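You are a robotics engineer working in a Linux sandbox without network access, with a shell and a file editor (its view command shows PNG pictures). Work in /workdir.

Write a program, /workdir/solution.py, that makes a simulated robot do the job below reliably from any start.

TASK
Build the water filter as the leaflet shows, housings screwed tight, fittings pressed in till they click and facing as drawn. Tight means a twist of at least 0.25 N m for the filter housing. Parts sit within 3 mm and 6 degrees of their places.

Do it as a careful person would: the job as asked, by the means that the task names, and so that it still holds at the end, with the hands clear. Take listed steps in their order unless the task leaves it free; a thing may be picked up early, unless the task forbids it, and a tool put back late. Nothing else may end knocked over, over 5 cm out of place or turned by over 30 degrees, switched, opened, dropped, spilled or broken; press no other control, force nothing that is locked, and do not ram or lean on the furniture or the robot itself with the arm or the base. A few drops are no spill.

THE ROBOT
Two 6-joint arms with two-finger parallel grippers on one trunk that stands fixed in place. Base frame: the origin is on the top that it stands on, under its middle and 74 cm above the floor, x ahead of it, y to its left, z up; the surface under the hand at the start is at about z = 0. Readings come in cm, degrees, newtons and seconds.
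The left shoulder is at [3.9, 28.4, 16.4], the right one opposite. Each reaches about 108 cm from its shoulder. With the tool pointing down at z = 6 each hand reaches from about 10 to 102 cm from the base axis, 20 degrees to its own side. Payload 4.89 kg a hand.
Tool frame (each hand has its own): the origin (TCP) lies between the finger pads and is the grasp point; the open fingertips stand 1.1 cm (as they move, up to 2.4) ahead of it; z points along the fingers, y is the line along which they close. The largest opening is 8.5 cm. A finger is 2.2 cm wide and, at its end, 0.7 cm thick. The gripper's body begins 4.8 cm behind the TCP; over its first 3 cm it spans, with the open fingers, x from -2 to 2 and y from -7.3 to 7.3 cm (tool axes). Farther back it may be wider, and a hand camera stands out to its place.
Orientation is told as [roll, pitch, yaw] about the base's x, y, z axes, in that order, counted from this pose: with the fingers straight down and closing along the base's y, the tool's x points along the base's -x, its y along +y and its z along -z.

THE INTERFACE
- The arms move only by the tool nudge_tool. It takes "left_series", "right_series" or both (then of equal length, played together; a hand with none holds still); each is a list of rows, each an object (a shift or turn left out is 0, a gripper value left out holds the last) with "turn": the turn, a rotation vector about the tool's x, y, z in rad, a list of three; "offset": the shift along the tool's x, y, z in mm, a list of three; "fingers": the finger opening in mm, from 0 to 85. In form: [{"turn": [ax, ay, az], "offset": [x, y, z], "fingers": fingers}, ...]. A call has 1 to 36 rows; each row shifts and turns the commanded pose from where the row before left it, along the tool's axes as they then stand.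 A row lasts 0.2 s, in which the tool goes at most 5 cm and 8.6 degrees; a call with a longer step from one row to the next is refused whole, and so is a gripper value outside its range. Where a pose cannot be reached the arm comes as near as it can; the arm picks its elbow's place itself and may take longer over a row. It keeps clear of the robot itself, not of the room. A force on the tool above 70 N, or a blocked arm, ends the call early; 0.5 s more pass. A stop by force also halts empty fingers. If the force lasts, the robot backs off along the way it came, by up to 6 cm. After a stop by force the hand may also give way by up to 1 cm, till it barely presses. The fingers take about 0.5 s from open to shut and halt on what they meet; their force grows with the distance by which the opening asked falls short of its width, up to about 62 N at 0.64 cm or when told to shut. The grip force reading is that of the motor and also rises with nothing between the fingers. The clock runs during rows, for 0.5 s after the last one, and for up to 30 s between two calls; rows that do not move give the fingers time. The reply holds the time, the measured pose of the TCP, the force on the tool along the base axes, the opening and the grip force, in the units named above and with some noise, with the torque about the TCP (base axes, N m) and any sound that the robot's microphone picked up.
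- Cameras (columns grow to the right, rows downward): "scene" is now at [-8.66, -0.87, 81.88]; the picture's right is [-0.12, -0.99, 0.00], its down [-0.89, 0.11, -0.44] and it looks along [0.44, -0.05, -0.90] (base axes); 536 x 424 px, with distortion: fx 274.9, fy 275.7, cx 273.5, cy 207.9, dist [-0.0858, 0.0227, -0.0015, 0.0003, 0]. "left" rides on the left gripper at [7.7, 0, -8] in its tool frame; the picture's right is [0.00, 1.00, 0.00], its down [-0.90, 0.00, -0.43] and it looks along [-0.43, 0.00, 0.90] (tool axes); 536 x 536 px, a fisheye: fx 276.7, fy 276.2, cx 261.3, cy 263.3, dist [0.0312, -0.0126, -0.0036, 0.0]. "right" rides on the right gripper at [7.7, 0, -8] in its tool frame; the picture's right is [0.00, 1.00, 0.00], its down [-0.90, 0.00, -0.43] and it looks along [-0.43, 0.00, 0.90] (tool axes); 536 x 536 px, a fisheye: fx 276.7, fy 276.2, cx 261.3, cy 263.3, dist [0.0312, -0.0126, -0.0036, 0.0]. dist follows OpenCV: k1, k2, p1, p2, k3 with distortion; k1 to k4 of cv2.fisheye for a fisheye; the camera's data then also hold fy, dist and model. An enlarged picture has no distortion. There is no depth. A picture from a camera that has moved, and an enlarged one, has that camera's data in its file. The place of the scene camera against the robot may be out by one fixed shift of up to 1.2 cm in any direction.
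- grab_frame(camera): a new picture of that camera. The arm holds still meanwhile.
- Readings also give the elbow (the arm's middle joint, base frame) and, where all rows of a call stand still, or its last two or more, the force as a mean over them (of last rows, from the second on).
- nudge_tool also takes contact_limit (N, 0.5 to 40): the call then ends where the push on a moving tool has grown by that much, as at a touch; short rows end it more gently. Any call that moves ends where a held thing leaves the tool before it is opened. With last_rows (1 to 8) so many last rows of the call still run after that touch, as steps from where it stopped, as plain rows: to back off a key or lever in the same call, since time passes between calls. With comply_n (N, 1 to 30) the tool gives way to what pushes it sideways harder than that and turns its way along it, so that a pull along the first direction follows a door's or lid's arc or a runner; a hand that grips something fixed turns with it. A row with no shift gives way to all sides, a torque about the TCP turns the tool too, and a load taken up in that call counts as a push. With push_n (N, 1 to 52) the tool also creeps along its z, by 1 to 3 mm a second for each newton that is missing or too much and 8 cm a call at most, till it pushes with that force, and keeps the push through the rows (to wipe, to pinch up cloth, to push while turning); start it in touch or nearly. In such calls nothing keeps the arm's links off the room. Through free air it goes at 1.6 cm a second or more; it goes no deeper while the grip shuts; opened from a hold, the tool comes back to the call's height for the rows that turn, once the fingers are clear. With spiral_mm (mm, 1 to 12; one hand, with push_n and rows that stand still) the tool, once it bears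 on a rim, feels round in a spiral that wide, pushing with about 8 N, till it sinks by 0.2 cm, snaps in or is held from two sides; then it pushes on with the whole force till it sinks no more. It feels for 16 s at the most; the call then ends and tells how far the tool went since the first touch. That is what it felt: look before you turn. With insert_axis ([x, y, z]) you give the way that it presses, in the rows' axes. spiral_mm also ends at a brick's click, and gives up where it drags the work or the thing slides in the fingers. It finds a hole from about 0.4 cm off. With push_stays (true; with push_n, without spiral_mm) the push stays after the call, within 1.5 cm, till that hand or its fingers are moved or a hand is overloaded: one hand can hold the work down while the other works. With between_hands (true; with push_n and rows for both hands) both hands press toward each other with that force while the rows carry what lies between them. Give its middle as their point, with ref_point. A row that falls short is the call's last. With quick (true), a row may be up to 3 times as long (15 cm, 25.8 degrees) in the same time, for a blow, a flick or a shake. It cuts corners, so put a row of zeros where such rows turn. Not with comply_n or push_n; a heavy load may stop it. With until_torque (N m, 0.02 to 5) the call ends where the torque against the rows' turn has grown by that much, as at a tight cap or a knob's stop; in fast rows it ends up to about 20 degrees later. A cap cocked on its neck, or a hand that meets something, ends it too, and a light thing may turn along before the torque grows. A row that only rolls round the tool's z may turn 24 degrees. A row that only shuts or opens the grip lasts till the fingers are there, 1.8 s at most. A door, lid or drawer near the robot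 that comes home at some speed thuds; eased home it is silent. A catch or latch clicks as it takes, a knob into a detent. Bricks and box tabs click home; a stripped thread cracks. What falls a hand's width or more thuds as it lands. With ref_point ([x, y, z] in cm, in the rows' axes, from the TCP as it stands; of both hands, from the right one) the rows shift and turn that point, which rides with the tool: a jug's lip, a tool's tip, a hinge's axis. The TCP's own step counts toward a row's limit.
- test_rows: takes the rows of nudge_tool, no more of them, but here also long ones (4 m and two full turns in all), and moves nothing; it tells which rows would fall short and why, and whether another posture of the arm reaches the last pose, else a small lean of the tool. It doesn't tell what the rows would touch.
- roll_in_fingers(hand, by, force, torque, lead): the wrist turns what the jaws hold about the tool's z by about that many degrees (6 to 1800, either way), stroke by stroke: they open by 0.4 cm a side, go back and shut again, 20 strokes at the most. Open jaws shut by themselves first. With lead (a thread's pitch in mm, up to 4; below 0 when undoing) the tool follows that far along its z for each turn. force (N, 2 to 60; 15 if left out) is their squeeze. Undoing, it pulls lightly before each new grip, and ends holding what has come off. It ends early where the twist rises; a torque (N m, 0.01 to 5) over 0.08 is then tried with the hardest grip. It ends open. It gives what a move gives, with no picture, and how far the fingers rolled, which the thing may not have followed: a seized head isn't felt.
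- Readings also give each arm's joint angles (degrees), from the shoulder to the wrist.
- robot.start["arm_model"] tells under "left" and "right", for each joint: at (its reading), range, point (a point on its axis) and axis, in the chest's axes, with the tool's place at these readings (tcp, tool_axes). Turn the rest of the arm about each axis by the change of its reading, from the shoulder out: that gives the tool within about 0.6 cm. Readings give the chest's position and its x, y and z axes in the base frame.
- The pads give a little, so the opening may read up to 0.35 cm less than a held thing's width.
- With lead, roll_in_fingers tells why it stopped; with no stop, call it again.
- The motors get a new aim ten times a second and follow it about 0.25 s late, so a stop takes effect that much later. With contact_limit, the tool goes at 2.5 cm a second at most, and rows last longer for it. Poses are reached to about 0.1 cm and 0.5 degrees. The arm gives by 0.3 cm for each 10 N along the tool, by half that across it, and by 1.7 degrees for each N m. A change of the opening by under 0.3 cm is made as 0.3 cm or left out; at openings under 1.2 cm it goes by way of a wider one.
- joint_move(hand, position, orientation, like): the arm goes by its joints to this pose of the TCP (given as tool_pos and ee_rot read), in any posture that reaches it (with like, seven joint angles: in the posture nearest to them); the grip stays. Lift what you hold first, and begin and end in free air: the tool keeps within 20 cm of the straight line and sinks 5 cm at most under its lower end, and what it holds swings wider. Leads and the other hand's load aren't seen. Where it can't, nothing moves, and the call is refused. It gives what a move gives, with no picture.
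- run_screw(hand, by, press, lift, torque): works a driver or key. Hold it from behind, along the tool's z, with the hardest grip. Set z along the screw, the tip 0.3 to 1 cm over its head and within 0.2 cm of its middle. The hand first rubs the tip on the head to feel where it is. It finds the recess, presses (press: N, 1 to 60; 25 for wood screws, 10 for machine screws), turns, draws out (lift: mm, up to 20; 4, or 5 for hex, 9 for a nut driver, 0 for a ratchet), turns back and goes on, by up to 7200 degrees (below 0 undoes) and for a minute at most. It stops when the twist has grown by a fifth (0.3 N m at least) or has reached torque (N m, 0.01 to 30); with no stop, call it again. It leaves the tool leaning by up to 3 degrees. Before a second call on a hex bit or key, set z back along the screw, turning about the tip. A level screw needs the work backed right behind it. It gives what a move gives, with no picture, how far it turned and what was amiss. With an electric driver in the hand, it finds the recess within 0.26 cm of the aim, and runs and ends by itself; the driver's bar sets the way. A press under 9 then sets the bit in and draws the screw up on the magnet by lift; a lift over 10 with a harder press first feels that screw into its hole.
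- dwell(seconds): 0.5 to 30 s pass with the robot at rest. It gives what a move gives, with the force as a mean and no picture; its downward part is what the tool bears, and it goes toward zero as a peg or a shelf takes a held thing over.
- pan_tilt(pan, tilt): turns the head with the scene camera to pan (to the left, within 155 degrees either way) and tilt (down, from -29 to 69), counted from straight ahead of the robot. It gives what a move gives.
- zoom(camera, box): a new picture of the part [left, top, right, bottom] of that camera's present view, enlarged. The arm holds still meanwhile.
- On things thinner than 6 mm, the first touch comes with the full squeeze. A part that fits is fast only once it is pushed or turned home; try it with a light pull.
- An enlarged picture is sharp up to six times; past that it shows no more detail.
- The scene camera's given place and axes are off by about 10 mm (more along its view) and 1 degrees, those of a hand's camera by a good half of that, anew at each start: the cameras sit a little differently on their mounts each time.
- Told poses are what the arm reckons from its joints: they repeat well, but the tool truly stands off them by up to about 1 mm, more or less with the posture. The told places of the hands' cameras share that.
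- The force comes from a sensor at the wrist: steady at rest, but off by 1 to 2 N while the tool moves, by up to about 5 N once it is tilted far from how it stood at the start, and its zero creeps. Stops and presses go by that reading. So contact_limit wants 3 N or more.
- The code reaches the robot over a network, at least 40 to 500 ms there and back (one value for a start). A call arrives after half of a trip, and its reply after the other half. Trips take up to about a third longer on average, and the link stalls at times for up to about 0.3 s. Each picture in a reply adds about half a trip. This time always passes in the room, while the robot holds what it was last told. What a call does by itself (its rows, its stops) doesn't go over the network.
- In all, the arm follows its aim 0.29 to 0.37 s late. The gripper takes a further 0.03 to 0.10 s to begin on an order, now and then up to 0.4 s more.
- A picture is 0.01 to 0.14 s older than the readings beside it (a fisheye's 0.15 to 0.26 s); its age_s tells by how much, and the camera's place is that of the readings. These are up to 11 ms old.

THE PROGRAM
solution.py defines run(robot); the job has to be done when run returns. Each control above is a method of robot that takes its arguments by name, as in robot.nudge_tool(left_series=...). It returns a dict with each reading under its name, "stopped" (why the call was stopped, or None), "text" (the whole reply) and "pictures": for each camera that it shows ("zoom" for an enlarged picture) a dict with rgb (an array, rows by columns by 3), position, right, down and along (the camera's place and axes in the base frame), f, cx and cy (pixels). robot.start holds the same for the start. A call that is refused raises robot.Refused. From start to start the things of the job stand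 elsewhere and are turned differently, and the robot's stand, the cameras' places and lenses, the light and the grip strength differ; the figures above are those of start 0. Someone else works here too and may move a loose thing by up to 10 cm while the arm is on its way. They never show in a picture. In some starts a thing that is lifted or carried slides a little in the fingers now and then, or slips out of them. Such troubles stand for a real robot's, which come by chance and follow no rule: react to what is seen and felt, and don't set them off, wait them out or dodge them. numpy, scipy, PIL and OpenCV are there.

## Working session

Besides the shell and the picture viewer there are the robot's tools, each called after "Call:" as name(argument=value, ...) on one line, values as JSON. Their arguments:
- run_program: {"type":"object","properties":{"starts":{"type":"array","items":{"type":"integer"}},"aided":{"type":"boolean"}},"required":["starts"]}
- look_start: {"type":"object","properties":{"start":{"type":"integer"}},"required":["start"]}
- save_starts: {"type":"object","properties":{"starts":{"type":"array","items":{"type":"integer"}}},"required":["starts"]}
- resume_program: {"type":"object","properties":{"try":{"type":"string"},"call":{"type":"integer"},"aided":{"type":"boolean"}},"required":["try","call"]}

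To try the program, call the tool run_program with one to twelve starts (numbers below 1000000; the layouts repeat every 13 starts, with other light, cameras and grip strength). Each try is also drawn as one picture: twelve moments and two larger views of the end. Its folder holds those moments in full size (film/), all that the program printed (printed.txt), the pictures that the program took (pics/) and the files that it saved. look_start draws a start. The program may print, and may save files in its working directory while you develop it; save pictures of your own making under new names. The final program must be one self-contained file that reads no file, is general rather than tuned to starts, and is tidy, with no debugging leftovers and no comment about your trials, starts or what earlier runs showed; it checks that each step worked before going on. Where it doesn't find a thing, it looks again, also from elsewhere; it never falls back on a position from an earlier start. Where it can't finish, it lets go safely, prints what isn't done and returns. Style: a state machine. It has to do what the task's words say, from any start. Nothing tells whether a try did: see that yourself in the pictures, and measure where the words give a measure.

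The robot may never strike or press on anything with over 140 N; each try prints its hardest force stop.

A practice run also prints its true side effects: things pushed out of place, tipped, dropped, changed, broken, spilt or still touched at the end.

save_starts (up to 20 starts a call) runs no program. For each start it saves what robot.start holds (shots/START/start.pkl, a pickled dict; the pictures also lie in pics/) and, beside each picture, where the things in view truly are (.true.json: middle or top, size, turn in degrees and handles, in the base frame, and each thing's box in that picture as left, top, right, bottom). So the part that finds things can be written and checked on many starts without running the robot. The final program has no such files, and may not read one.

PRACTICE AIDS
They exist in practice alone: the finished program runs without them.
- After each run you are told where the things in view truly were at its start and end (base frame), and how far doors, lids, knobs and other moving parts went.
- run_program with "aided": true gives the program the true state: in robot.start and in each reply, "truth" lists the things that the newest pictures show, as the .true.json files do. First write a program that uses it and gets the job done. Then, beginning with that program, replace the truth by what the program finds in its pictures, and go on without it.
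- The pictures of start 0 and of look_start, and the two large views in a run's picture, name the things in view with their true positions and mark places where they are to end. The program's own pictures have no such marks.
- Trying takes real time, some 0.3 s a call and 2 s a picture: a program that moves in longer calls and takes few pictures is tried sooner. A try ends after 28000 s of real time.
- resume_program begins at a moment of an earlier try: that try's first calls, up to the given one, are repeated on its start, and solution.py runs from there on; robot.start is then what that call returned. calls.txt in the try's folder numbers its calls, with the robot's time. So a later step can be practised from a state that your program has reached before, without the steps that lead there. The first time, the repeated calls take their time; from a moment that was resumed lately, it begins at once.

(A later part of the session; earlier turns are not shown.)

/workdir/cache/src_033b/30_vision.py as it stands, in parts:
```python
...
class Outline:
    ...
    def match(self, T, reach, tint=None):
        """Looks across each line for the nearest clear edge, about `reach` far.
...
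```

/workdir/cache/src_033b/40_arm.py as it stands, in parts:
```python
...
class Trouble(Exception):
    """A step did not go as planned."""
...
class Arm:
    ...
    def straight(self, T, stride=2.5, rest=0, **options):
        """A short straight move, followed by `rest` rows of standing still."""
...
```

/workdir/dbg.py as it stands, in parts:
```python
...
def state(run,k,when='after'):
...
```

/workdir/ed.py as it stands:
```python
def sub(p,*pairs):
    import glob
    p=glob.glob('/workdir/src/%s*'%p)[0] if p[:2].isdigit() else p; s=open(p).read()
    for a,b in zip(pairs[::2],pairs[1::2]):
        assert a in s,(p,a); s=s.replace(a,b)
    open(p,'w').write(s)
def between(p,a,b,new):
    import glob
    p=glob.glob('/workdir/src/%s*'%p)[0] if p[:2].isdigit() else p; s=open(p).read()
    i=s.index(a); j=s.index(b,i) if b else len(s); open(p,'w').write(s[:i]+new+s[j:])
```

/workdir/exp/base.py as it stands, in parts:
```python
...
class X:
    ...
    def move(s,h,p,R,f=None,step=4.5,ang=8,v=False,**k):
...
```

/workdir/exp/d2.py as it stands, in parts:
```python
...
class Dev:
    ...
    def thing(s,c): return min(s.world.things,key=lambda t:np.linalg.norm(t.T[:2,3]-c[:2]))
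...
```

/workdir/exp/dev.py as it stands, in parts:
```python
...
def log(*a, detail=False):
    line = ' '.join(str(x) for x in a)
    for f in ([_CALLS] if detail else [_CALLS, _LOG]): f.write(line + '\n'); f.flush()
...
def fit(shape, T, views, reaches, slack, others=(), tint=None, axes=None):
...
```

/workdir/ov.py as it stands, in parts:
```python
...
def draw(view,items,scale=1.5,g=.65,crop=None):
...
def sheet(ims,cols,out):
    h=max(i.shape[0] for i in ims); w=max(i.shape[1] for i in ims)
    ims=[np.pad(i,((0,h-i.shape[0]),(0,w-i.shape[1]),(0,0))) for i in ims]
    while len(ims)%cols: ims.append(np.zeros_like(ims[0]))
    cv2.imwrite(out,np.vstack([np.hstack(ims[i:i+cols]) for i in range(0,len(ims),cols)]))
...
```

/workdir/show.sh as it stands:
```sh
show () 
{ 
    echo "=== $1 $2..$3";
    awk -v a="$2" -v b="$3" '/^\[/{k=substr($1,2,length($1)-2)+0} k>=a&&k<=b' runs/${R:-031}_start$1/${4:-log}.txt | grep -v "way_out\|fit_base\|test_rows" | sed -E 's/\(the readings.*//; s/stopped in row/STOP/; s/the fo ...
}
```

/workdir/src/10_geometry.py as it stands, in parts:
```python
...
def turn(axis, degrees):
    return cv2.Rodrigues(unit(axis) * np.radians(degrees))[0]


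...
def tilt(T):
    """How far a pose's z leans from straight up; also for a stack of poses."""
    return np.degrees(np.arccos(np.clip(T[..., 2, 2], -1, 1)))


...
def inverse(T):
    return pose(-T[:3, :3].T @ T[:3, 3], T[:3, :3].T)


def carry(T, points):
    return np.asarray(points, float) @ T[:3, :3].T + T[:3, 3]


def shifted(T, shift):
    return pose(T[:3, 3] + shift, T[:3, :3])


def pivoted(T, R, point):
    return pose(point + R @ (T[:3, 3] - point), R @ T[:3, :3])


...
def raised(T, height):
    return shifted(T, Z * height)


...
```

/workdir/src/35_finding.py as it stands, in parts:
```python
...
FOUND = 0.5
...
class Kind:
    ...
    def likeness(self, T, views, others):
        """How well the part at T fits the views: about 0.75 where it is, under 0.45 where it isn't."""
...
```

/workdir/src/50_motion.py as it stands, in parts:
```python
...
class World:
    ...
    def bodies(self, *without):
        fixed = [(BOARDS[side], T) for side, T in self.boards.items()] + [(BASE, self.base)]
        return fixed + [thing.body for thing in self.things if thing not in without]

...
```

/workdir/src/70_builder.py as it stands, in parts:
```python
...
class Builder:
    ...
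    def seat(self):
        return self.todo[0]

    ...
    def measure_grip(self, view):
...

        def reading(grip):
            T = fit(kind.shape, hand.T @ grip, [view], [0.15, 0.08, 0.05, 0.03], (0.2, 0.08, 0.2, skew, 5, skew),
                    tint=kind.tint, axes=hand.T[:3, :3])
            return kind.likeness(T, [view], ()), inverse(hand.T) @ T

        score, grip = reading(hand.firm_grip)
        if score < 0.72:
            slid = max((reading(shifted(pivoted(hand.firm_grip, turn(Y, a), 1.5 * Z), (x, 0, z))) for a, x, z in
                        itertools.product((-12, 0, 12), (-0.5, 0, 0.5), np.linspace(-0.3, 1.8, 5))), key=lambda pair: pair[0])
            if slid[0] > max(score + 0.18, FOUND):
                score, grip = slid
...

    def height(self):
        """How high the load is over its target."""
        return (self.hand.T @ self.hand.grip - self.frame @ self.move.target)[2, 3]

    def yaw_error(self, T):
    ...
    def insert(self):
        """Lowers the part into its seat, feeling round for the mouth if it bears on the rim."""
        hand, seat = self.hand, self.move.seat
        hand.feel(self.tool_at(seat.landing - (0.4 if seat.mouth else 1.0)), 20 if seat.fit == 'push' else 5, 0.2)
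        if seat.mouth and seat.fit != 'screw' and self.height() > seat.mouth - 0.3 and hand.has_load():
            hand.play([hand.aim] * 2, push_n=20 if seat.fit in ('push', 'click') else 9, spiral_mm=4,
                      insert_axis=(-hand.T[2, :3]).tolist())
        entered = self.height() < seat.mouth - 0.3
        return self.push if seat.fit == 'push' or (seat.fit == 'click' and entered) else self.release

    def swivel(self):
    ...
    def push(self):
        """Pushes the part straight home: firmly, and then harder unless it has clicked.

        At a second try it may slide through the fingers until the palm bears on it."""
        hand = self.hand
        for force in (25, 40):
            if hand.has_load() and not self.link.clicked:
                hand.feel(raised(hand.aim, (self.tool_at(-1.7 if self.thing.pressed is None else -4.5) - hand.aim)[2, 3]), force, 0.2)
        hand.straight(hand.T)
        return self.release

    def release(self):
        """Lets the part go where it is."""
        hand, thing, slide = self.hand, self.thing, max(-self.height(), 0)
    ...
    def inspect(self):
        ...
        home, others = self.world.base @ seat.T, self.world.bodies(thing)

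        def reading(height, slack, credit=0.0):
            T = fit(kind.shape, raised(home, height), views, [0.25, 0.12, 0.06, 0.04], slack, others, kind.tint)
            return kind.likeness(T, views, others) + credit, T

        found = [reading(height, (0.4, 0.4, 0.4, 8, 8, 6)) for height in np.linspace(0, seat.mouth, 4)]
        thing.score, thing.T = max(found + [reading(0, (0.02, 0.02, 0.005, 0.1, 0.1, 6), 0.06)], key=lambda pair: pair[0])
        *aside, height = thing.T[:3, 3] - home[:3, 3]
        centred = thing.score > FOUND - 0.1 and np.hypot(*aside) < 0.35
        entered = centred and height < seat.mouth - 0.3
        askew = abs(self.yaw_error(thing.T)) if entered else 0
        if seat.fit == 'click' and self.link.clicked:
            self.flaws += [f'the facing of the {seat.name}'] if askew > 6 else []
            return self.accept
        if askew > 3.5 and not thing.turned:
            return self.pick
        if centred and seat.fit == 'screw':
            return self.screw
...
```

```bash
cd /workdir; export R=041; source show.sh; show 100 61 73 log 200; show 100 63 65 detail 240;  show 94 61 68 log 200; show 94 63 65 detail 240; show 103 167 170 detail 240
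```

```text
=== 100 61..73
[61] pick #295 t438 real879 green cartridge at the green dot
      first_move green cartridge n12 1.19 left w3.30 gcost0.00 lean15 open4.9 -> green cartridge at the green dot lean15 
      fit in pick moved [-0.02  0.01  0.  ] [ 0.  0. -0.] agree 0.88 vis 0.97 0.88 | true [44.0, 40.2, 5.3] t0 y-168.0 err [ 0.    0.01 -0.05]
      measure_grip 0.84 d[ 0.01  0.01 -0.11] r[-0.  -0.2 -0.1] w3.33 at [44.   40.17  4.27] t0.6 y-45 | true [44.0, 40.2, 8.4] t0 y-167.0 err [-0.02  0.01  0.12] 
[62] bring #304 t453 real893 green cartridge at the green dot
      first_move green cartridge n2 1.08 left w3.30 gcost0.00 lean15 open3.3 -> green cartridge at the green dot lean15 
      measure_grip 0.81 d[ 0.    0.01 -0.12] r[-0.  -0.5 -0.1] w3.33 at [33.15 -8.05 13.15] t0.1 y-39 | true [33.1, -8.1, 17.3] t1 y-161.0 err [0.04 0.05 0.1 ] 
[63] align #308 t457 real901 green cartridge at the green dot
      measure_grip 0.70 d[-0.02  0.   -0.12] r[ 0.1 -0.5 -0.1] w3.33 at [32.95 -7.96  5.5 ] t0.1 y-39 | true [32.9, -8.0, 9.7] t1 y-161.0 err [0.05 0.05 0.05] 
      refit moved [-0.    0.04  0.01] score 0.78 vis 0.33 
[64] insert #311 t463 real909 green cartridge at the green dot
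[65] release #312 t468 real915 green cartridge at the green dot
      release at [32.98 -7.98  3.29] t0.1 y-39 height 0.09 
[66] inspect #314 t471 real917 green cartridge at the green dot
      follow_base True 0.81 [26.28 -2.67  0.  ] t0.0 y-39 | true [26.2, -2.7] y-39.0 
      seen 0.69 [32.43 -7.55  3.29] t4.4 y-39 off [-0.49  0.43  0.09] yawerr 0.0 | true [32.9, -7.9, 7.5] t0 y-161.0 err [-0.21  0.14  0.03]
[67] locate #318 t474 real922 green cartridge at the green dot
      detect ['green cartridge'] any=(False,)
          green cartridge 0.74 [32.94 -7.94  3.2 ] t0.0 y-38 | true [32.9, -7.9, 7.5] t0 y-161.0 err [ 0.04 -0.04 -0.05] 
[68] pick #326 t485 real933 green cartridge at the green dot
      first_move green cartridge n2 1.01 right w3.30 gcost0.00 lean0 open4.9 -> green cartridge at the green dot lean0 
      fit in pick moved [-0.06 -0.01  0.  ] [-0.  0.  0.] agree 0.72 vis 0.85 0.72 | true [32.9, -7.9, 7.5] t0 y-161.0 err [-0.02 -0.05 -0.05]
      measure_grip 0.83 d[-0.13 -0.   -0.08] r[-0.  -1.5 -0. ] w3.33 at [32.96 -7.99  6.46] t1.3 y-8 | true [32.9, -8.0, 10.6] t0 y-161.0 err [-0.03  0.02  0.11] 
[69] bring #335 t499 real946 green cartridge at the green dot
      first_move green cartridge n2 1.00 right w3.30 gcost0.00 lean3 open3.3 -> green cartridge at the green dot lean1 
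      measure_grip 0.85 d[-0.03 -0.01 -0.07] r[ 0.  -0.7 -0. ] w3.33 at [32.85 -7.98 13.23] t0.6 y-9 | true [32.9, -8.0, 17.4] t1 y-161.0 err [-0.01  0.02  0.08] 
[70] align #339 t501 real951 green cartridge at the green dot
      measure_grip 0.77 d[-0.02 -0.01 -0.07] r[ 0.  -0.5 -0. ] w3.33 at [32.91 -7.93  5.43] t0.8 y-9 | true [33.0, -7.9, 9.6] t1 y-161.0 err [-0.03 -0.04  0.07] 
      refit moved [-0.02 -0.    0.03] score 0.79 vis 0.34 
[71] insert #343 t509 real960 green cartridge at the green dot
[72] release #344 t512 real964 green cartridge at the green dot
      release at [32.9  -7.97  3.29] t0.2 y-8 height 0.09 
[73] inspect #346 t516 real967 green cartridge at the green dot
      follow_base True 0.84 [26.28 -2.71  0.  ] t0.0 y-39 | true [26.2, -2.7] y-39.0 
      seen 0.71 [32.93 -8.    3.2 ] t0.0 y-39 off [ 0.    0.01 -0.  ] yawerr 0.0 | true [32.9, -8.0, 7.5] t0 y-160.0 err [ 0.03  0.   -0.05]
=== 100 63..65
[63] align #308 t457 real901 green cartridge at the green dot
   #309 nudge l n2  f -> [33.19, -8.15, 21.32] [0.0, 15.4, -38.9] w3.33 g43 F[0.9, -0.3, -0.9] M[0.06, 0.13, -0.02]  
   #310 nudge l n16 {'contact_limit': 6} f -> [33.19, -8.15, 13.69] [0.0, 15.4, -38.9] w3.33 g43 F[0.5, -0.4, -0.4] M[0.06, 0.05, -0.01]  
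   #311 zoom left [146, 180, 373, 406]
      measure_grip 0.70 d[-0.02  0.   -0.12] r[ 0.1 -0.5 -0.1] w3.33 at [32.95 -7.96  5.5 ] t0.1 y-39 | true [32.9, -8.0, 9.7] t1 y-161.0 err [0.05 0.05 0.05] 
      refit moved [-0.    0.04  0.01] score 0.78 vis 0.33 
[64] insert #311 t463 real909 green cartridge at the green dot
   #312 nudge l n14 {'contact_limit': 5} f -> [33.22, -8.17, 11.48] [0.0, 15.4, -38.9] w3.33 g43 F[0.2, -1.1, 0.9] M[0.16, 0.04, -0.03] STOP 14 (left hand): contact
[65] release #312 t468 real915 green cartridge at the green dot
   #313 nudge l n1  f40.300000000000004 -> [33.21, -8.17, 11.47] [0.0, 15.4, -38.9] w4.01 g0 F[0.5, -0.8, 0.7] M[0.11, 0.04, -0.01]  
   #314 nudge l n5  f -> [34.02, -8.74, 15.03] [0.0, 15.4, -38.9] w4.01 g0 F[0.5, -0.1, -0.8] M[0.03, 0.08, 0.0]  
      release at [32.98 -7.98  3.29] t0.1 y-39 height 0.09 
=== 94 61..68
[61] pick #289 t417 real870 green cartridge at the green dot
      first_move green cartridge n2 2.44 left w3.30 gcost0.00 lean45 open4.9 -> green cartridge at the green dot lean45 
      fit in pick moved [-0.02  0.05  0.  ] [-0.1 -0.   0.1] agree 0.58 vis 0.91 0.57 | true [46.3, 44.9, 1.7] t90 y0.0 err [-0.02  0.11  0.01]
      measure_grip 0.54 d[ 0.03  0.02 -0.06] r[ 0.   0.3 -0.3] w3.33 at [46.22 49.16  4.86] t89.7 y91 | true [46.2, 44.9, 4.8] t90 y0.0 err [0.08 0.01 0.09] 
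[62] bring #299 t432 real884 green cartridge at the green dot
      first_move green cartridge n2 1.70 left w3.30 gcost0.00 lean134 open3.3 -> green cartridge at the green dot lean45 
      measure_grip 0.75 d[ 0.04  0.01 -0.02] r[ 0.   0.6 -0.3] w3.33 at [18.35 -6.91 13.34] t0.6 y109 | true [18.3, -6.8, 17.6] t179 y51.0 err [ 0.03 -0.08 -0.01] 
[63] align #303 t441 real898 green cartridge at the green dot
      measure_grip 0.74 d[ 0.03 -0.   -0.07] r[ 0.   0.2 -0.3] w3.33 at [18.38 -6.9   5.59] t0.2 y109 | true [18.3, -6.9, 9.8] t179 y51.0 err [0.07 0.01 0.04] 
      refit moved [ 0.02 -0.04  0.01] score 0.77 vis 0.26 
[64] insert #306 t446 real905 green cartridge at the green dot
[65] release #307 t450 real910 green cartridge at the green dot
      release at [18.44 -6.97  3.23] t0.3 y109 height 0.03 
[66] inspect #309 t453 real912 green cartridge at the green dot
      follow_base True 0.86 [25.45 -2.16  0.  ] t0.0 y-146 | true [25.4, -2.2] y-146.0 
      seen 0.73 [18.26 -6.46  3.33] t3.3 y-146 off [-0.14  0.44  0.12] yawerr 0.0 | true [18.4, -6.9, 7.5] t180 y51.0 err [-0.04  0.21  0.07]
[67] locate #313 t456 real917 green cartridge at the green dot
      detect ['green cartridge'] any=(False,)
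          green cartridge 0.68 [18.37 -6.94  3.2 ] t0.0 y-0 | true [18.4, -6.9, 7.5] t180 y51.0 err [-0.03 -0.04 -0.05] 
[68] pick #321 t466 real927 green cartridge at the green dot
      first_move green cartridge n2 1.02 right w3.30 gcost0.00 lean0 open4.9 -> green cartridge at the green dot lean0 
      fit in pick moved [-0.07  0.02  0.  ] [ 0. -0. -0.] agree 0.67 vis 0.83 0.67 | true [18.4, -6.9, 7.5] t180 y51.0 err [-0.1  -0.02 -0.05]
      measure_grip 0.77 d[-0.13 -0.02 -0.05] r[ 0.2 -1.4 -0.1] w3.36 at [18.44 -6.91  6.45] t1.7 y15 | true [18.3, -6.9, 10.6] t180 y51.0 err [ 0.02 -0.04  0.1 ] 
=== 94 63..65
[63] align #303 t441 real898 green cartridge at the green dot
   #304 nudge l n16 {'contact_limit': 6} f -> [18.0, -5.91, 13.81] [-0.4, 45.0, 108.6] w3.33 g29 F[0.4, 1.5, -0.1] M[-0.12, 0.04, -0.05]  
   #305 zoom left [146, 236, 366, 456]
      measure_grip 0.74 d[ 0.03 -0.   -0.07] r[ 0.   0.2 -0.3] w3.33 at [18.38 -6.9   5.59] t0.2 y109 | true [18.3, -6.9, 9.8] t179 y51.0 err [0.07 0.01 0.04] 
      refit moved [ 0.02 -0.04  0.01] score 0.77 vis 0.26 
   #306 nudge l n2  f -> [18.0, -5.9, 13.67] [-0.4, 45.0, 108.6] w3.33 g29 F[0.8, 1.6, 0.1] M[-0.12, 0.08, -0.1]  
[64] insert #306 t446 real905 green cartridge at the green dot
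   #307 nudge l n14 {'contact_limit': 5} f -> [18.05, -5.96, 11.45] [-0.4, 45.1, 108.7] w3.33 g29 F[0.7, 0.9, 1.8] M[-0.05, 0.08, -0.05] STOP 14 (left hand): contact
[65] release #307 t450 real910 green cartridge at the green dot
   #308 nudge l n1  f40.300000000000004 -> [18.05, -5.96, 11.45] [-0.4, 45.1, 108.7] w4.03 g0 F[0.8, 1.0, 1.3] M[0.0, 0.09, -0.07]  
   #309 nudge l n5  f -> [17.22, -3.46, 14.05] [-0.4, 45.1, 108.7] w4.03 g0 F[1.3, 1.1, 0.5] M[-0.1, 0.11, -0.14]  
      release at [18.44 -6.97  3.23] t0.3 y109 height 0.03 
=== 103 167..170
[167] align #818 t1354 real2020 gauge
   #819 nudge l n3  f -> [18.54, 15.08, 20.84] [0.2, 12.9, -31.3] w1.80 g46 F[-0.8, -0.6, -0.5] M[0.1, -0.07, -0.04]  
   #820 nudge l n20 {'contact_limit': 6} f -> [18.59, 15.12, 11.01] [0.2, 12.9, -31.3] w1.80 g46 F[-0.4, -0.8, -0.2] M[0.09, -0.03, -0.04]  
   #821 zoom left [170, 202, 365, 397]
      measure_grip 0.69 d[-0.88  0.    0.15] r[  0.3 -12.7  -0.1] w1.80 at [18.21 15.38  5.07] t0.2 y-121 | true [18.0, 15.5, 8.0] t13 y-31.0 err [ 0.22 -0.12  0.11] 
      refit moved [ 0.03 -0.08 -0.  ] score 0.75 vis 0.28 
   #822 nudge l n2  f -> [18.58, 15.03, 11.01] [0.2, 12.9, -31.3] w1.80 g46 F[-0.4, -0.5, -0.3] M[0.06, -0.03, -0.02]  
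[168] insert #822 t1364 real2029 gauge
   #823 nudge l n11 {'contact_limit': 5} f -> [18.61, 15.02, 10.65] [0.2, 12.8, -31.3] w1.80 g45 F[-0.2, -0.9, 0.2] M[0.11, -0.02, -0.02] STOP 5 (left hand): contact
   #824 nudge l n2 {'push_n': 20, 'spiral_mm': 4} f -> [18.25, 15.04, 9.5] [0.4, 15.0, -31.3] w1.80 g46 F[-0.7, -0.7, 0.8] M[0.11, 0.03, -0.04] STOP 2 (left hand): it sank and bears again, or is held from two sides; the commanded pose is no
[169] push #824 t1371 real2049 gauge
   #825 nudge l n10 {'contact_limit': 25} f -> [18.28, 15.03, 9.5] [0.4, 15.0, -31.4] w1.80 g46 F[-0.7, -0.2, 0.5] M[0.17, 0.1, -0.04] STOP 6 (left hand): contact
   #826 nudge l n10 {'contact_limit': 40} f -> [18.3, 15.0, 9.5] [0.6, 15.3, -31.4] w1.80 g46 F[-1.6, 0.1, 0.5] M[0.21, 0.06, -0.05] STOP 9 (left hand): contact
   #827 nudge l n1  f -> [18.25, 15.04, 9.51] [0.4, 14.6, -31.4] w1.80 g46 F[-1.1, -0.2, 0.1] M[0.15, 0.01, -0.04]  
[170] release #827 t1376 real2066 gauge
   #828 nudge l n1  f25.0 -> [18.25, 15.04, 9.5] [0.4, 14.6, -31.4] w2.49 g0 F[-0.6, -0.7, -0.4] M[0.11, -0.03, -0.05]  
   #829 nudge l n5  f -> [19.05, 14.56, 13.01] [0.4, 14.6, -31.4] w2.49 g0 F[-0.6, -0.9, -0.7] M[0.14, -0.01, -0.06]  
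      release at [17.73 15.41  3.58] t1.9 y-121 height 0.19 
```

```bash
cd /workdir; cat src/50_motion.py
```

```text
# ------------------------------------------------------------------------ moving among things

MAST = Shape([tube((0, 0, 0), (0, 0, 5.3), 5.3), tube((-3.5, 0, 10), (-11, 0, 80), 3.5)], [box((-8, -3, 4), (3.5, 3, 13.5))])
UNSEEN = Shape(boxes=[box((23, -60, 0), (60, 60, 19))])
GRIPPER_COVER = Shape([tube((2, 0, -24), (2, 0, 4), 10)])
WAY_MARGIN, LINK_MARGIN = 1.8, 2.0
CLEAR_SIGHT = turn(Y, -12) @ Z


def share_in_sight(eye, shape, T, bodies):
    points = carry(T, shape.skin()[::max(1, len(shape.skin()) // 24), :3])
    hidden = np.zeros(len(points), bool)
    for other, place in bodies:
        back = inverse(place)
        hidden |= other.first_hit(carry(back, eye), carry(back, points)) < 0.98
    return 1 - hidden.mean()


class World:
    """What is known about the table: the filter base, the boards, the parts, and the room around."""

    def __init__(self):
        self.base, self.leaflet, self.boards, self.things, self.room = None, None, {}, [], []

    def bodies(self, *without):
        fixed = [(BOARDS[side], T) for side, T in self.boards.items()] + [(BASE, self.base)]
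        return fixed + [thing.body for thing in self.things if thing not in without]

    def loose(self, kind=None):
        return [thing for thing in self.things if not thing.seat and kind in (None, thing.kind)]

    def missing(self):
        """How many parts of each kind have no known place."""
        counts = {kind: kind.count - sum(thing.kind is kind for thing in self.things) for kind in KINDS.values()}
        return {kind: count for kind, count in counts.items() if count}

    def move_base(self, T):
        """Takes a new pose for the base, and with it for the parts that sit in it."""
        for thing in self.things:
            if thing.seat:
                thing.T = T @ inverse(self.base) @ thing.T
        self.base = T

    def set_room(self, *covers):
        """Shuts off the leaflet's stand, the walls with the window sill, the robot's mast, and the covers."""
        left, right = max(self.boards['left'][1, 3] + 28.5, 56.5), self.boards['right'][1, 3] - 45
        walls = [box((-50, left, 0), (100, 120, 150)), box((-50, left - 3, 45), (100, 120, 51)),
                 box((-50, -120, 0), (100, right, 150)), box((self.leaflet[0, 3] + 18, -120, 0), (120, 120, 150))]
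        self.room = [(Shape(boxes=[box((-1, -22.5, -2), (16, 22.5, 31))]), self.leaflet)]
        self.room += [(shape, np.eye(4)) for shape in (Shape(boxes=walls), MAST, *covers)]


class Hand(Arm):
    """An arm that finds its own way among the things, with or without a load.

    Only one hand works at a time; the other one waits in its parking place."""

    def __init__(self, link, side, world):
        super().__init__(link, side)
        self.world, self.other, self.dice = world, None, np.random.default_rng(0)
        self.held, self.grip, self.firm_grip, self.held_width = None, None, None, 0.0
        self.parking = pose((48, 36 * self.outward, 46), DOWN)
        self.parked = [self.links(self.joints(self.parking)), (GRIPPER_COVER, self.parking)]

    def link_gaps(self, poses, margin=0.0):
        """How far the arm keeps from the things, the room and the robot at each pose; None if one can't be taken."""
        hull, links, own = Gripper.at(WIDEST).hull, [], []
        for T, gripper in zip(poses, posed(hull, poses)):
            q = self.joints(T, margin)
            if q is None:
                return None
            bones = self.bones(q)
            links.append(np.vstack([bone_balls(bones[2:]), gripper]))
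            own.append(min(bone_gap(gripper, bones[:3] + bones[4:5]), bone_gap(bone_balls(bones[5:]), bones[:3])))
        links = np.array(links)
        room = gaps(links[:, :-len(hull)], self.world.bodies(self.held) + self.world.room).min(axis=1)
        return np.min([own, room, gaps(links, self.other.parked, table=False).min(axis=1)], axis=0)

    def can_take(self, poses):
        found = self.link_gaps(poses, 1.5)
        return found is not None and found.min() >= LINK_MARGIN

    def tool_gaps(self, poses):
        """How far the gripper and its load keep from the things at each pose."""
        balls = Gripper.at(self.width).balls
        if self.held:
            balls = np.vstack([balls, posed(self.held.kind.shape.skin(), [self.grip])[0]])
        return gaps(posed(balls, poses), self.world.bodies(self.held) + self.world.room).min(axis=1)

    @staticmethod
    def corners(A, B):
        """Lists of corners for a way from A to B, the low and direct ones first."""
        low, high = sorted((A[2, 3], B[2, 3]))
        yield []
        for height in np.r_[np.arange(low + 3, high, 4), high + np.array([0, 2.5, 5, 8, 12, 16, 21, 27])]:
            if height < 52:
                yield [raised(T, height - T[2, 3]) for T in (A, B) if T[2, 3] < height]
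        for height, x in itertools.product((24, 34, 42), (32, 40, 48)):
            start, end = (raised(T, max(height, high) - T[2, 3]) for T in (A, B))
            yield [start, shifted(start, X * (x - A[0, 3])), shifted(end, X * (x - B[0, 3])), end]

    def way_out(self, T, is_clear):
        """Corners from T to an upright pose in the open, found by trying short random steps; empty if there are none."""
        side = self.outward * np.clip(self.outward * T[1, 3], -5, 32)
        goal = self.rolled(pose((40, side, 38), DOWN), np.clip(self.joints(T, -11)[5], -150, 150))
        paths, grown = [[T]], True
        for _ in range(250):
            last = paths[-1][-1]
            for rest in ([raised(last, max(30 - last[2, 3], 1)), goal], [goal]) if grown else ():
                if is_clear([last] + rest):
                    return paths[-1] + rest
            path = paths[self.dice.integers(len(paths))]
            twist = np.r_[self.dice.normal(0, 3, 3) + Z - path[-1][:3, 2], self.dice.normal(0, 0.12, 3)]
            step = twisted(path[-1], twist, path[-1][:3, 3])
            grown = is_clear([path[-1], step])
            paths += [path + [step]] if grown else []
        return []

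    def routes(self, A, B):
        """Clear ways from A to B, each as the poses of its rows: the plain ones, then winding ones with less room."""
        ends, link_ends = self.tool_gaps([A, B]), self.link_gaps([A, B], -11)
        if link_ends is None:
            return
        link_need = min(LINK_MARGIN, link_ends.min() - 0.3)

        def rows(stops, widening=0.04):
            found = []
            for start, end in zip(stops, stops[1:]):
                poses = self.line(start, end)
                if poses is None:
                    return []
                places, free = np.array(poses)[:, :3, 3], self.tool_gaps(poses)
                need = np.minimum(*(gap - 0.15 + widening * np.linalg.norm(places - T[:3, 3], axis=1) for gap, T in zip(ends, (A, B))))
                links = self.link_gaps(poses) if (free >= np.minimum(need, WAY_MARGIN)).all() else None
                if links is None or links.min() < link_need:
                    return []
                found += paced(start, poses, np.clip(1.2 * np.minimum(free, links + 0.5), 1.5, ROW_SHIFT))
                found += [end] if free[-1] < WAY_MARGIN and end is not B else []
            return found

        yield from filter(None, (rows([A] + via + [B], 0.15) for via in self.corners(A, B)))
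        for _ in range(2):
            tail = self.way_out(B, rows)
            head = tail and self.way_out(A, rows)
            yield from filter(None, [head and rows(head + tail[::-1])])

    def travel(self, T, patience=4, guarded=True):
        """Goes to T by a clear way, feeling its way at a low end. Returns False, without moving, if there is none."""
        self.aim = self.T
        for rows in itertools.islice(self.routes(self.aim, T), patience):
            probe = [rows[k] for k in np.unique(np.linspace(0, len(rows) - 1, ROWS_PER_CALL).round().astype(int))]
            if 'fall short' not in self.link.call('test_rows', **{self.side + '_series': self.rows(probe)})['text']:
                near = [T[2, 3] < 20 and np.linalg.norm((row - T)[:3, 3]) < 6 for row in rows].count(True)
                stopped = (self.play(rows[:-near]) or self.play(rows[-near:] + [T], contact_limit=12) if near and guarded
                           else self.play(rows + [T] * 2))
                if stopped:
                    raise Trouble(f'the move ended early: {stopped}')
                return True
        return False

    def go(self, T):
        if not self.travel(T, 12):
            raise Trouble('there is no clear way')

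    def park(self):
        if np.linalg.norm(self.T[:3, 3] - self.parking[:3, 3]) > 1:
            self.go(self.parking)

    def has_load(self):
        return self.held is not None and self.width > max(self.held_width - 0.3, self.held_width / 2)

    def let_go(self, spare, distance):
        """Opens the fingers by `spare` and draws the hand back along its own axis."""
        self.fingers(max(self.width, self.held_width if self.held else 0) + spare)
        self.held = None
        self.straight(backed(self.aim, distance), 1.0, rest=1)

    def picture(self, point, width):
        """An enlarged picture of what lies round the point, placed by the tool's own reading."""
        part = self.camera.box_around(self.T @ self.mount, point, width)
        reply = self.link.call('zoom', camera=self.side, box=part)
        if self.held:
            self.held.T = self.T @ self.grip
        return View(self.camera, reply['pictures']['zoom'], self.T @ self.mount, self.pieces() + self.other.pieces())

    def look(self, point, distance, width, count, earlier=(), subject=None, rolling=0.0, along=(0, 0, 0)):
        """Adds pictures of the point to the earlier views, each from another side, until there are `count`.

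        With a subject (shape, pose, bodies around it), it prefers places from which little of that is
        hidden; with `rolling`, places in which the camera is rolled differently; with `along`, a sight that way."""
        views = list(earlier)
        for _ in range(count - len(views)):
            offers, now = [], self.q
            for lean, azimuth in [(0, 0)] + [(18, a) for a in range(0, 360, 60)] + [(34, a) for a in range(0, 360, 30)]:
                sight = turn(Z, azimuth) @ turn(Y, lean) @ -Z
                worth = min([angle(sight, point - view.eye) for view in views] + [45]) if views else -0.5 * lean
                worth += 70 * share_in_sight(point - distance * sight, *subject) if subject else 0
                worth += 40 * abs(sight @ along)
                for roll, more in itertools.product(range(0, 360, 45), (0, 8)):
                    R = turn(Z, roll) @ DOWN
                    R = swing(R @ CLEAR_SIGHT, sight) @ R
                    T = pose(point - (distance + more) * sight - R @ self.mount[:3, 3], R)
                    q = self.joints(T, 5)
                    if q is not None:
                        novelty = min([angle(R[:, 1], view.T[:3, 0]) for view in views] + [120])
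                        effort = 0.07 * np.abs(q - now).max() + 0.1 * angle(R[:, 2], -Z) + 2 * more
                        offers.append((effort - worth - rolling * novelty, len(offers), T))
            clear = (T for _, _, T in sorted(offers) if self.tool_gaps([T])[0] > 3 and self.can_take([T]))
            if not any(self.travel(T, guarded=False) for T in itertools.islice(clear, 6)):
                raise Trouble('there is no place to look from')
            views.append(self.picture(point, width))
        return views
```

```bash
cd /workdir; cat > t57.py <<'E'
from dbg import *
ims=[]
for run,k in (('041_start100',66),('041_start94',66)):
    b,V=state(run,k); thing,seat=b.thing,b.seat; kind=thing.kind; home,others=b.world.base@seat.T,b.world.bodies(thing)
    def reading(height, slack):
        T = fit(kind.shape, raised(home, height), V, [0.25, 0.12, 0.06, 0.04], slack, others, kind.tint)
        return kind.likeness(T, V, others), T
    for h,s in [(h,(.4,.4,.4,8,8,6)) for h in np.linspace(0,seat.mouth,4)]+[(0,(.02,.02,.005,.1,.1,6)),(0,(.1,.1,.005,.1,.1,6)),(0,(.1,.1,.1,1,1,6))]:
        sc,T=reading(h,s); print(run,h,s,'%.2f'%sc,(T-home)[:3,3].round(2),'%.1f'%tilt(T), '%.2f'%kind.likeness(home,V,others))
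    ims+=[draw(v,[(kind.shape,home,(0,255,0)),thing.body+((0,0,255),)],1.2) for v in V]
sheet(ims,2,'v/a.png')
E
python3 t57.py
```

```text
041_start100 0.0 (0.4, 0.4, 0.4, 8, 8, 6) 0.69 [-0.49  0.43  0.09] 4.4 0.57
041_start100 0.6 (0.4, 0.4, 0.4, 8, 8, 6) 0.64 [-0.47  0.42  0.32] 3.9 0.57
041_start100 1.2 (0.4, 0.4, 0.4, 8, 8, 6) 0.52 [-0.39  0.36  1.03] 2.7 0.57
041_start100 1.8 (0.4, 0.4, 0.4, 8, 8, 6) 0.50 [-0.41  0.36  1.69] 4.2 0.57
041_start100 0 (0.02, 0.02, 0.005, 0.1, 0.1, 6) 0.58 [ 0.01  0.   -0.  ] 0.0 0.57
041_start100 0 (0.1, 0.1, 0.005, 0.1, 0.1, 6) 0.60 [ 0.04  0.01 -0.  ] 0.0 0.57
041_start100 0 (0.1, 0.1, 0.1, 1, 1, 6) 0.60 [ 0.02  0.04 -0.01] 0.3 0.57
041_start94 0.0 (0.4, 0.4, 0.4, 8, 8, 6) 0.73 [-0.14  0.44  0.12] 3.4 0.62
041_start94 0.6 (0.4, 0.4, 0.4, 8, 8, 6) 0.72 [-0.15  0.47  0.21] 3.5 0.62
041_start94 1.2 (0.4, 0.4, 0.4, 8, 8, 6) 0.56 [-0.07  0.37  1.04] 1.6 0.62
041_start94 1.8 (0.4, 0.4, 0.4, 8, 8, 6) 0.54 [-0.08  0.36  1.2 ] 1.5 0.62
041_start94 0 (0.02, 0.02, 0.005, 0.1, 0.1, 6) 0.62 [0.01 0.   0.  ] 0.0 0.62
041_start94 0 (0.1, 0.1, 0.005, 0.1, 0.1, 6) 0.63 [0.04 0.   0.  ] 0.0 0.62
041_start94 0 (0.1, 0.1, 0.1, 1, 1, 6) 0.64 [0.02 0.01 0.06] 0.2 0.62
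```

View /workdir/v/a.png

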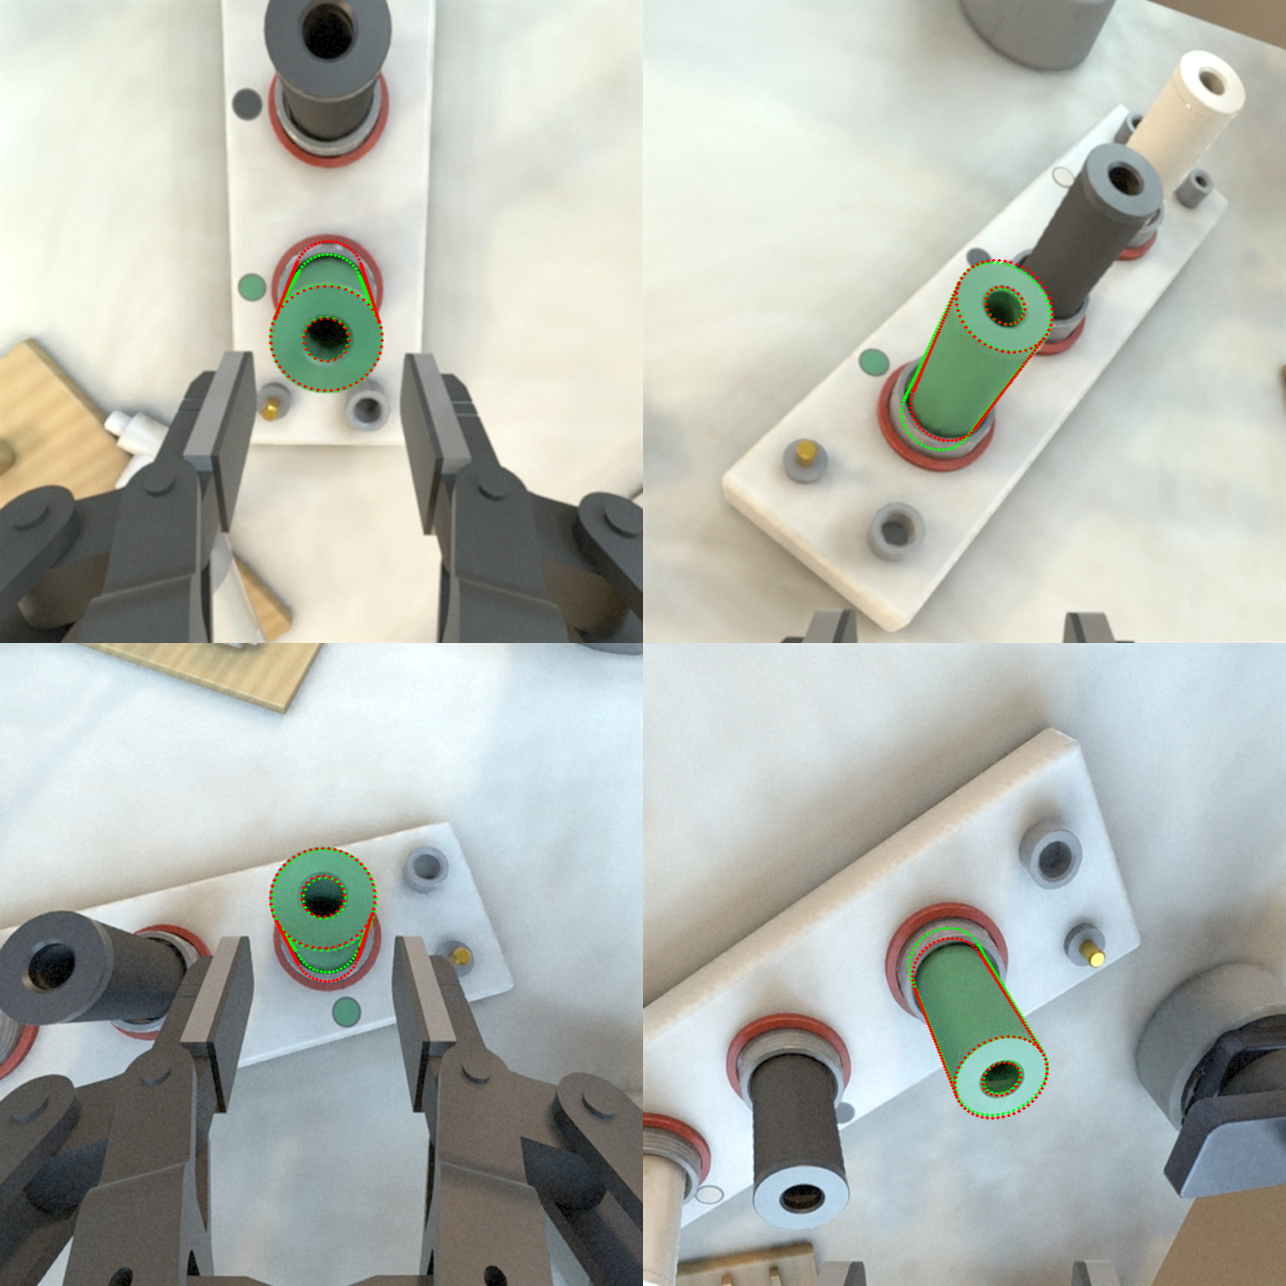

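```bash
cd /workdir; python3 - <<'E'
import glob,re
for f in sorted(glob.glob('runs/03[0-3]_start*/log.txt')+glob.glob('runs/041_start*/log.txt')):
    L=open(f).read().split('\n'); st=[]; seat=''
    for i,l in enumerate(L):
        m=re.match(r'\[(\d+)\] (\w+) #(\d+) t(\d+) real(\d+) ?(.*)',l)
        if m: st.append(m[2]); cur=m
        if 'first_move' in l and '->' in l: seat=l.split('->')[1].split('lean')[0].strip()
        if 'release at' in l and 'gasket' not in cur[6] and seat!='table':
            h=float(l.split('height')[1].split()[0]); lim=1.3 if 'housing' in seat else 0.45
            if h>lim:
                nxt=[x.strip()[:150] for x in L[i+1:i+8] if 'seen' in x or '| true' in x and 'follow' not in x][:1]
                print(f[5:-8],cur[1],cur[6][:12],'->',seat[:8],st[-2],h,nxt)
E
```

```text
030_start53 99 housing at t -> housing  insert 1.44 ['seen 0.70 [38.54  4.05  4.5 ] t0.1 y-142 off [-0.01 -0.02  0.82] | true [38.5, 4.2, 9.6] t0 y-9.0 err [ 0.05 -0.15 -0.1 ]']
030_start57 113 housing at t -> housing  insert 1.47 ['seen 0.75 [32.51 -5.69  4.49] t0.6 y-160 off [ 0.04 -0.    0.8 ] | true [32.3, -5.8, 9.6] t0 y-64.0 err [ 0.16  0.1  -0.11]']
030_start58 51 black cartri -> black ca insert 1.26 ['seen 0.72 [25.26 -6.31  3.2 ] t0.0 y161 off [0. 0. 0.] | true [25.3, -6.2, 7.5] t0 y-123.0 err [-0.04 -0.11 -0.05]']
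030_start61 109 housing at t -> housing  insert 1.31 ['seen 0.75 [26.37 -2.85  4.48] t0.3 y-38 off [ 0.08 -0.06  0.81] | true [26.2, -2.7, 9.6] t0 y69.0 err [ 0.17 -0.17 -0.12]']
030_start62 59 black cartri -> black ca insert 0.67 ['seen 0.77 [32.01 -1.48  3.21] t1.4 y-20 off [-0.09  0.21  0.02] | true [32.1, -1.7, 7.5] t0 y119.0 err [-0.11  0.12 -0.04]']
030_start62 121 housing at t -> housing  insert 1.38 ['seen 0.70 [31.97 -1.55  4.54] t0.9 y-19 off [0.07 0.04 0.86] | true [31.9, -1.6, 9.6] t0 y-82.0 err [ 0.06 -0.02 -0.06]']
031_start63 160 elbow -> elbow push 0.73 ['seen 0.77 [ 11.33 -11.19   3.54] t0.9 y-159 off [ 0.02 -0.04  0.15] | true [10.4, -11.4, 5.6] t0 y21.0 err [-0.03 -0.14  0.05]']
031_start64 134 housing at t -> housing  insert 1.46 ['seen 0.77 [36.27  1.4   4.66] t0.6 y-31 off [-0.02 -0.07  0.99] | true [36.4, 1.4, 9.6] t0 y74.0 err [-0.14  0.05  0.06]']
031_start65 108 housing at t -> housing  insert 1.83 ['seen 0.75 [36.51 -6.03  4.67] t0.2 y160 off [0.01 0.02 0.99] | true [36.4, -6.0, 9.6] t0 y-94.0 err [ 0.11 -0.05  0.07]']
031_start65 130 housing at t -> housing  insert 1.7 ['seen 0.76 [20.54 -0.27  4.63] t0.5 y160 off [ 0.04 -0.07  0.95] | true [20.4, -0.2, 9.6] t0 y70.0 err [ 0.11 -0.04  0.03]']
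031_start66 151 housing at t -> housing  insert 1.49 ['seen 0.75 [25.06 -6.51  4.55] t0.3 y-142 off [-0.02  0.03  0.86] | true [25.0, -6.5, 9.6] t0 y-175.0 err [ 0.06  0.02 -0.05]']
031_start69 119 housing at t -> housing  insert 1.69 ['seen 0.63 [25.49 -7.46  4.84] t0.2 y-11 off [ 0.02 -0.02  1.16] | true [25.6, -7.5, 9.6] t0 y-14.0 err [-0.13  0.03  0.24]']
031_start71 125 housing at t -> housing  insert 1.42 ['seen 0.75 [33.4  -8.92  4.66] t0.7 y161 off [ 0.01 -0.04  0.99] | true [33.3, -9.0, 9.6] t0 y77.0 err [0.11 0.14 0.06]']
031_start71 160 housing at t -> housing  insert 1.53 ['seen 0.69 [17.01 -3.26  4.77] t0.7 y160 off [-0.15 -0.08  1.09] | true [17.1, -3.2, 9.6] t0 y47.0 err [-0.03 -0.05  0.17]']
033_start79 126 housing at t -> housing  insert 1.48 ['seen 0.71 [31.66 -0.91  4.66] t0.4 y-142 off [-0.07 -0.02  0.98] yawerr 0.0 | true [31.7, -1.0, 9.6] t0 y-95.0 err [-0.04  0.05  0.06]']
033_start81 65 green cartri -> green ca insert 0.97 ['seen 0.79 [18.29 -6.87  3.19] t0.0 y-146 off [0.01 0.   0.  ] yawerr 0.0 | true [18.3, -6.9, 7.5] t180 y49.0 err [-0.01  0.03 -0.06]']
033_start83 119 housing at t -> housing  insert 1.34 ['seen 0.72 [32.13 -5.5   4.65] t0.2 y-159 off [0.   0.02 0.96] yawerr 0.0 | true [32.2, -5.7, 9.6] t0 y-69.0 err [-0.05  0.2   0.05]']
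033_start84 119 housing at t -> housing  insert 1.55 ['seen 0.68 [25.35 -6.17  4.65] t0.5 y161 off [0.03 0.   0.98] yawerr 0.0 | true [25.2, -6.2, 9.6] t0 y-155.0 err [0.12 0.06 0.05]']
033_start88 119 housing at t -> housing  insert 1.58 ['seen 0.76 [31.77 -1.56  4.61] t0.6 y-19 off [0.07 0.   0.93] yawerr 0.0 | true [31.9, -1.6, 9.6] t0 y-77.0 err [-0.1   0.    0.01]']
033_start88 148 gauge -> holder insert 0.64 ['gauge 0.84 [ 32.37 -39.36   1.38] t0.0 y111 | true [32.5, -39.4, 4.4] t0 y-160.0 err [-0.13  0.04  0.02] (3.7s)']
033_start89 130 housing at t -> housing  insert 1.67 ['seen 0.51 [31.52 -0.04  4.87] t1.2 y22 off [-0.04  0.09  1.19] yawerr 0.0 | true [31.2, 0.4, 9.9] t2 y79.0 err [ 0.25 -0.36 -0.03]']
041_start100 115 housing at t -> housing  insert 1.49 ['seen 0.68 [19.56  2.67  4.62] t0.5 y-38 off [0.01 0.04 0.94] yawerr 0.0 | true [19.6, 2.6, 9.6] t0 y81.0 err [-0.    0.04  0.02]']
041_start101 119 housing at t -> housing  insert 1.46 ['seen 0.69 [32.01 -1.57  4.64] t0.4 y-20 off [ 0.07 -0.02  0.96] yawerr 0.0 | true [32.0, -1.6, 9.6] t0 y-95.0 err [ 0.01 -0.    0.04]']
041_start92 136 housing at t -> housing  insert 1.48 ['seen 0.71 [31.73 -1.06  4.72] t0.4 y-142 off [-0.05  0.01  1.04] yawerr 0.0 | true [31.8, -1.1, 9.6] t0 y-144.0 err [-0.1   0.02  0.12]']
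041_start97 130 housing at t -> housing  insert 1.34 ['seen 0.73 [25.36 -6.25  4.64] t0.7 y161 off [0.02 0.   0.96] yawerr 0.0 | true [25.2, -6.3, 9.6] t0 y-154.0 err [0.12 0.09 0.04]']
041_start97 141 housing at t -> housing  insert 1.52 ['seen 0.75 [17.21 -3.52  4.7 ] t0.4 y161 off [ 0.02 -0.06  1.01] yawerr 0.0 | true [17.1, -3.5, 9.6] t0 y118.0 err [0.11 0.02 0.1 ]']
041_start97 177 elbow -> holder insert 0.5 ['elbow 0.71 [ 24.19 -29.98   1.43] t0.0 y-161 | true [23.1, -30.3, 3.5] t0 y19.0 err [ 0.1  -0.01  0.03]']
```

```bash
cd /workdir; rm -rf cache/src_041; cp -r src cache/src_041; python3 - <<'E'
from ed import *
sub('70','''        def reading(grip):
            T = fit(kind.shape, hand.T @ grip, [view], [0.15, 0.08, 0.05, 0.03], (0.2, 0.08, 0.2, skew, 5, skew),
                    tint=kind.tint, axes=hand.T[:3, :3])
            return kind.likeness(T, [view], ()), inverse(hand.T) @ T

        score, grip = reading(hand.firm_grip)
        if score < 0.72:
            slid = max((reading(shifted(pivoted(hand.firm_grip, turn(Y, a), 1.5 * Z), (x, 0, z))) for a, x, z in
                        itertools.product((-12, 0, 12), (-0.5, 0, 0.5), np.linspace(-0.3, 1.8, 5))), key=lambda pair: pair[0])
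''','''        def reading(turned, x, z):
            T = hand.T @ shifted(pivoted(hand.firm_grip, turn(Y, turned), 1.5 * Z), (x, 0, z))
            T = fit(kind.shape, T, [view], [0.15, 0.08, 0.05, 0.03], (0.2, 0.08, 0.2, skew, 5, skew), (), kind.tint, hand.T[:3, :3])
            return kind.likeness(T, [view], ()) - 0.007 * abs(turned), inverse(hand.T) @ T

        score, grip = reading(0, 0, 0)
        if score < 0.72:
            guesses = itertools.product((-12, 0, 12), (-0.5, 0, 0.5), np.linspace(-0.3, 1.8, 5))
            slid = max(itertools.starmap(reading, guesses), key=lambda pair: pair[0])
''')
sub('70','''    def height(self):
        """How high the load is over its target."""
        return (self.hand.T @ self.hand.grip - self.frame @ self.move.target)[2, 3]
''','''    def offset(self):
        """Where the load is, counted from its target."""
        return (self.hand.T @ self.hand.grip - self.frame @ self.move.target)[:3, 3]

    def height(self):
        return self.offset()[2]
''')
sub('70','''        entered = self.height() < seat.mouth - 0.3
        return self.push if seat.fit == 'push' or (seat.fit == 'click' and entered) else self.release
''','''            if seat.fit != 'push' and self.height() > seat.mouth - 0.3:
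                raise Trouble('the part does not go into its seat')
        return self.push if seat.fit in ('push', 'click') else self.release
''')
sub('70','''        hand.straight(hand.T)
        return self.release
''','''        hand.straight(hand.T)
        if self.seat.fit == 'click' and not self.link.clicked and np.hypot(*self.offset()[:2]) > 0.35:
            raise Trouble('the part has gone down beside its seat')
        return self.release
''')
sub('70','''        *aside, height = thing.T[:3, 3] - home[:3, 3]
        centred = thing.score > FOUND - 0.1 and np.hypot(*aside) < 0.35
''','''        foot, middle = (carry(thing.T, point) - carry(home, point) for point in (0 * Z, kind.shape.centre))
        height, centred = foot[2], thing.score > FOUND - 0.1 and min(np.hypot(*foot[:2]), np.hypot(*middle[:2])) < 0.35
''')
E
grep -n "def insert" -A14 src/70_builder.py; grep -h -B1 "tighten True" runs/041_start*/detail.txt | grep nudge | sed -E 's/.*M\[(.*)\].*/\1/' | tr '\n' ';'; grep -h "tighten" runs/041_start*/log.txt | awk '{print $2,$4}' | tr '\n' ';'
```

```text
369:    def insert(self):
370-        """Lowers the part into its seat, feeling round for the mouth if it bears on the rim."""
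371-        hand, seat = self.hand, self.move.seat
372-        hand.feel(self.tool_at(seat.landing - (0.4 if seat.mouth else 1.0)), 20 if seat.fit == 'push' else 5, 0.2)
373-        if seat.mouth and seat.fit != 'screw' and self.height() > seat.mouth - 0.3 and hand.has_load():
374-            hand.play([hand.aim] * 2, push_n=20 if seat.fit in ('push', 'click') else 9, spiral_mm=4,
375-                      insert_axis=(-hand.T[2, :3]).tolist())
376-            if seat.fit != 'push' and self.height() > seat.mouth - 0.3:
377-                raise Trouble('the part does not go into its seat')
378-        return self.push if seat.fit in ('push', 'click') else self.release
379-
380-    def swivel(self):
381-        """Turns a fitting that has not clicked yet, so that it faces as drawn."""
382-        hand, part = self.hand, self.hand.T @ self.hand.grip
383-        self.thing.turned = -self.yaw_error(part)
-0.17, 0.09, 0.6;-0.15, 0.13, 0.54;-0.57, 0.14, 0.53;0.34, 0.23, 0.57;-0.45, 0.0, 0.5;-0.1, 0.14, 0.48;-0.09, 0.08, 1.12;0.42, 0.59, 0.59;0.02, 0.37, 0.97;-0.1, -0.06, 0.58;0.15, 0.14, 0.58;-0.08, -0.08, 0.56;0.37, -0.02, 0.69;0.02, -0.05, 0.61;-0.03, -0.06, 0.58;0.07, -0.12, 0.62;-0.2, 0.07, 1.25;0.13, 0.25, 0.48;-0.29, -0.13, 0.73;0.07, 0.12, 0.66;-0.16, 0.14, 0.87;-0.19, -0.01, 0.84;-0.12, 0.19, 0.77;0.34, 0.41, 0.8;-0.03, 0.42, 0.57;0.19, 0.47, 0.66;-0.17, 0.18, 0.48;-0.14, 0.17, 0.51;-0.55, -0.01, 0.65;0.39, 0.33, 0.56;True 1083;True 1084;True 1083;True 1083;True 1083;True 1085;True 1082;True 1083;True 1084;True 1083;True 1083;True 1082;True 1084;True 1082;True 1083;True 1085;True 1083;True 1083;True 1084;True 1084;True 1084;True 1085;True 1083;True 1082;True 1084;True 1084;True 1082;True 1084;True 1084;True 1083;
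```

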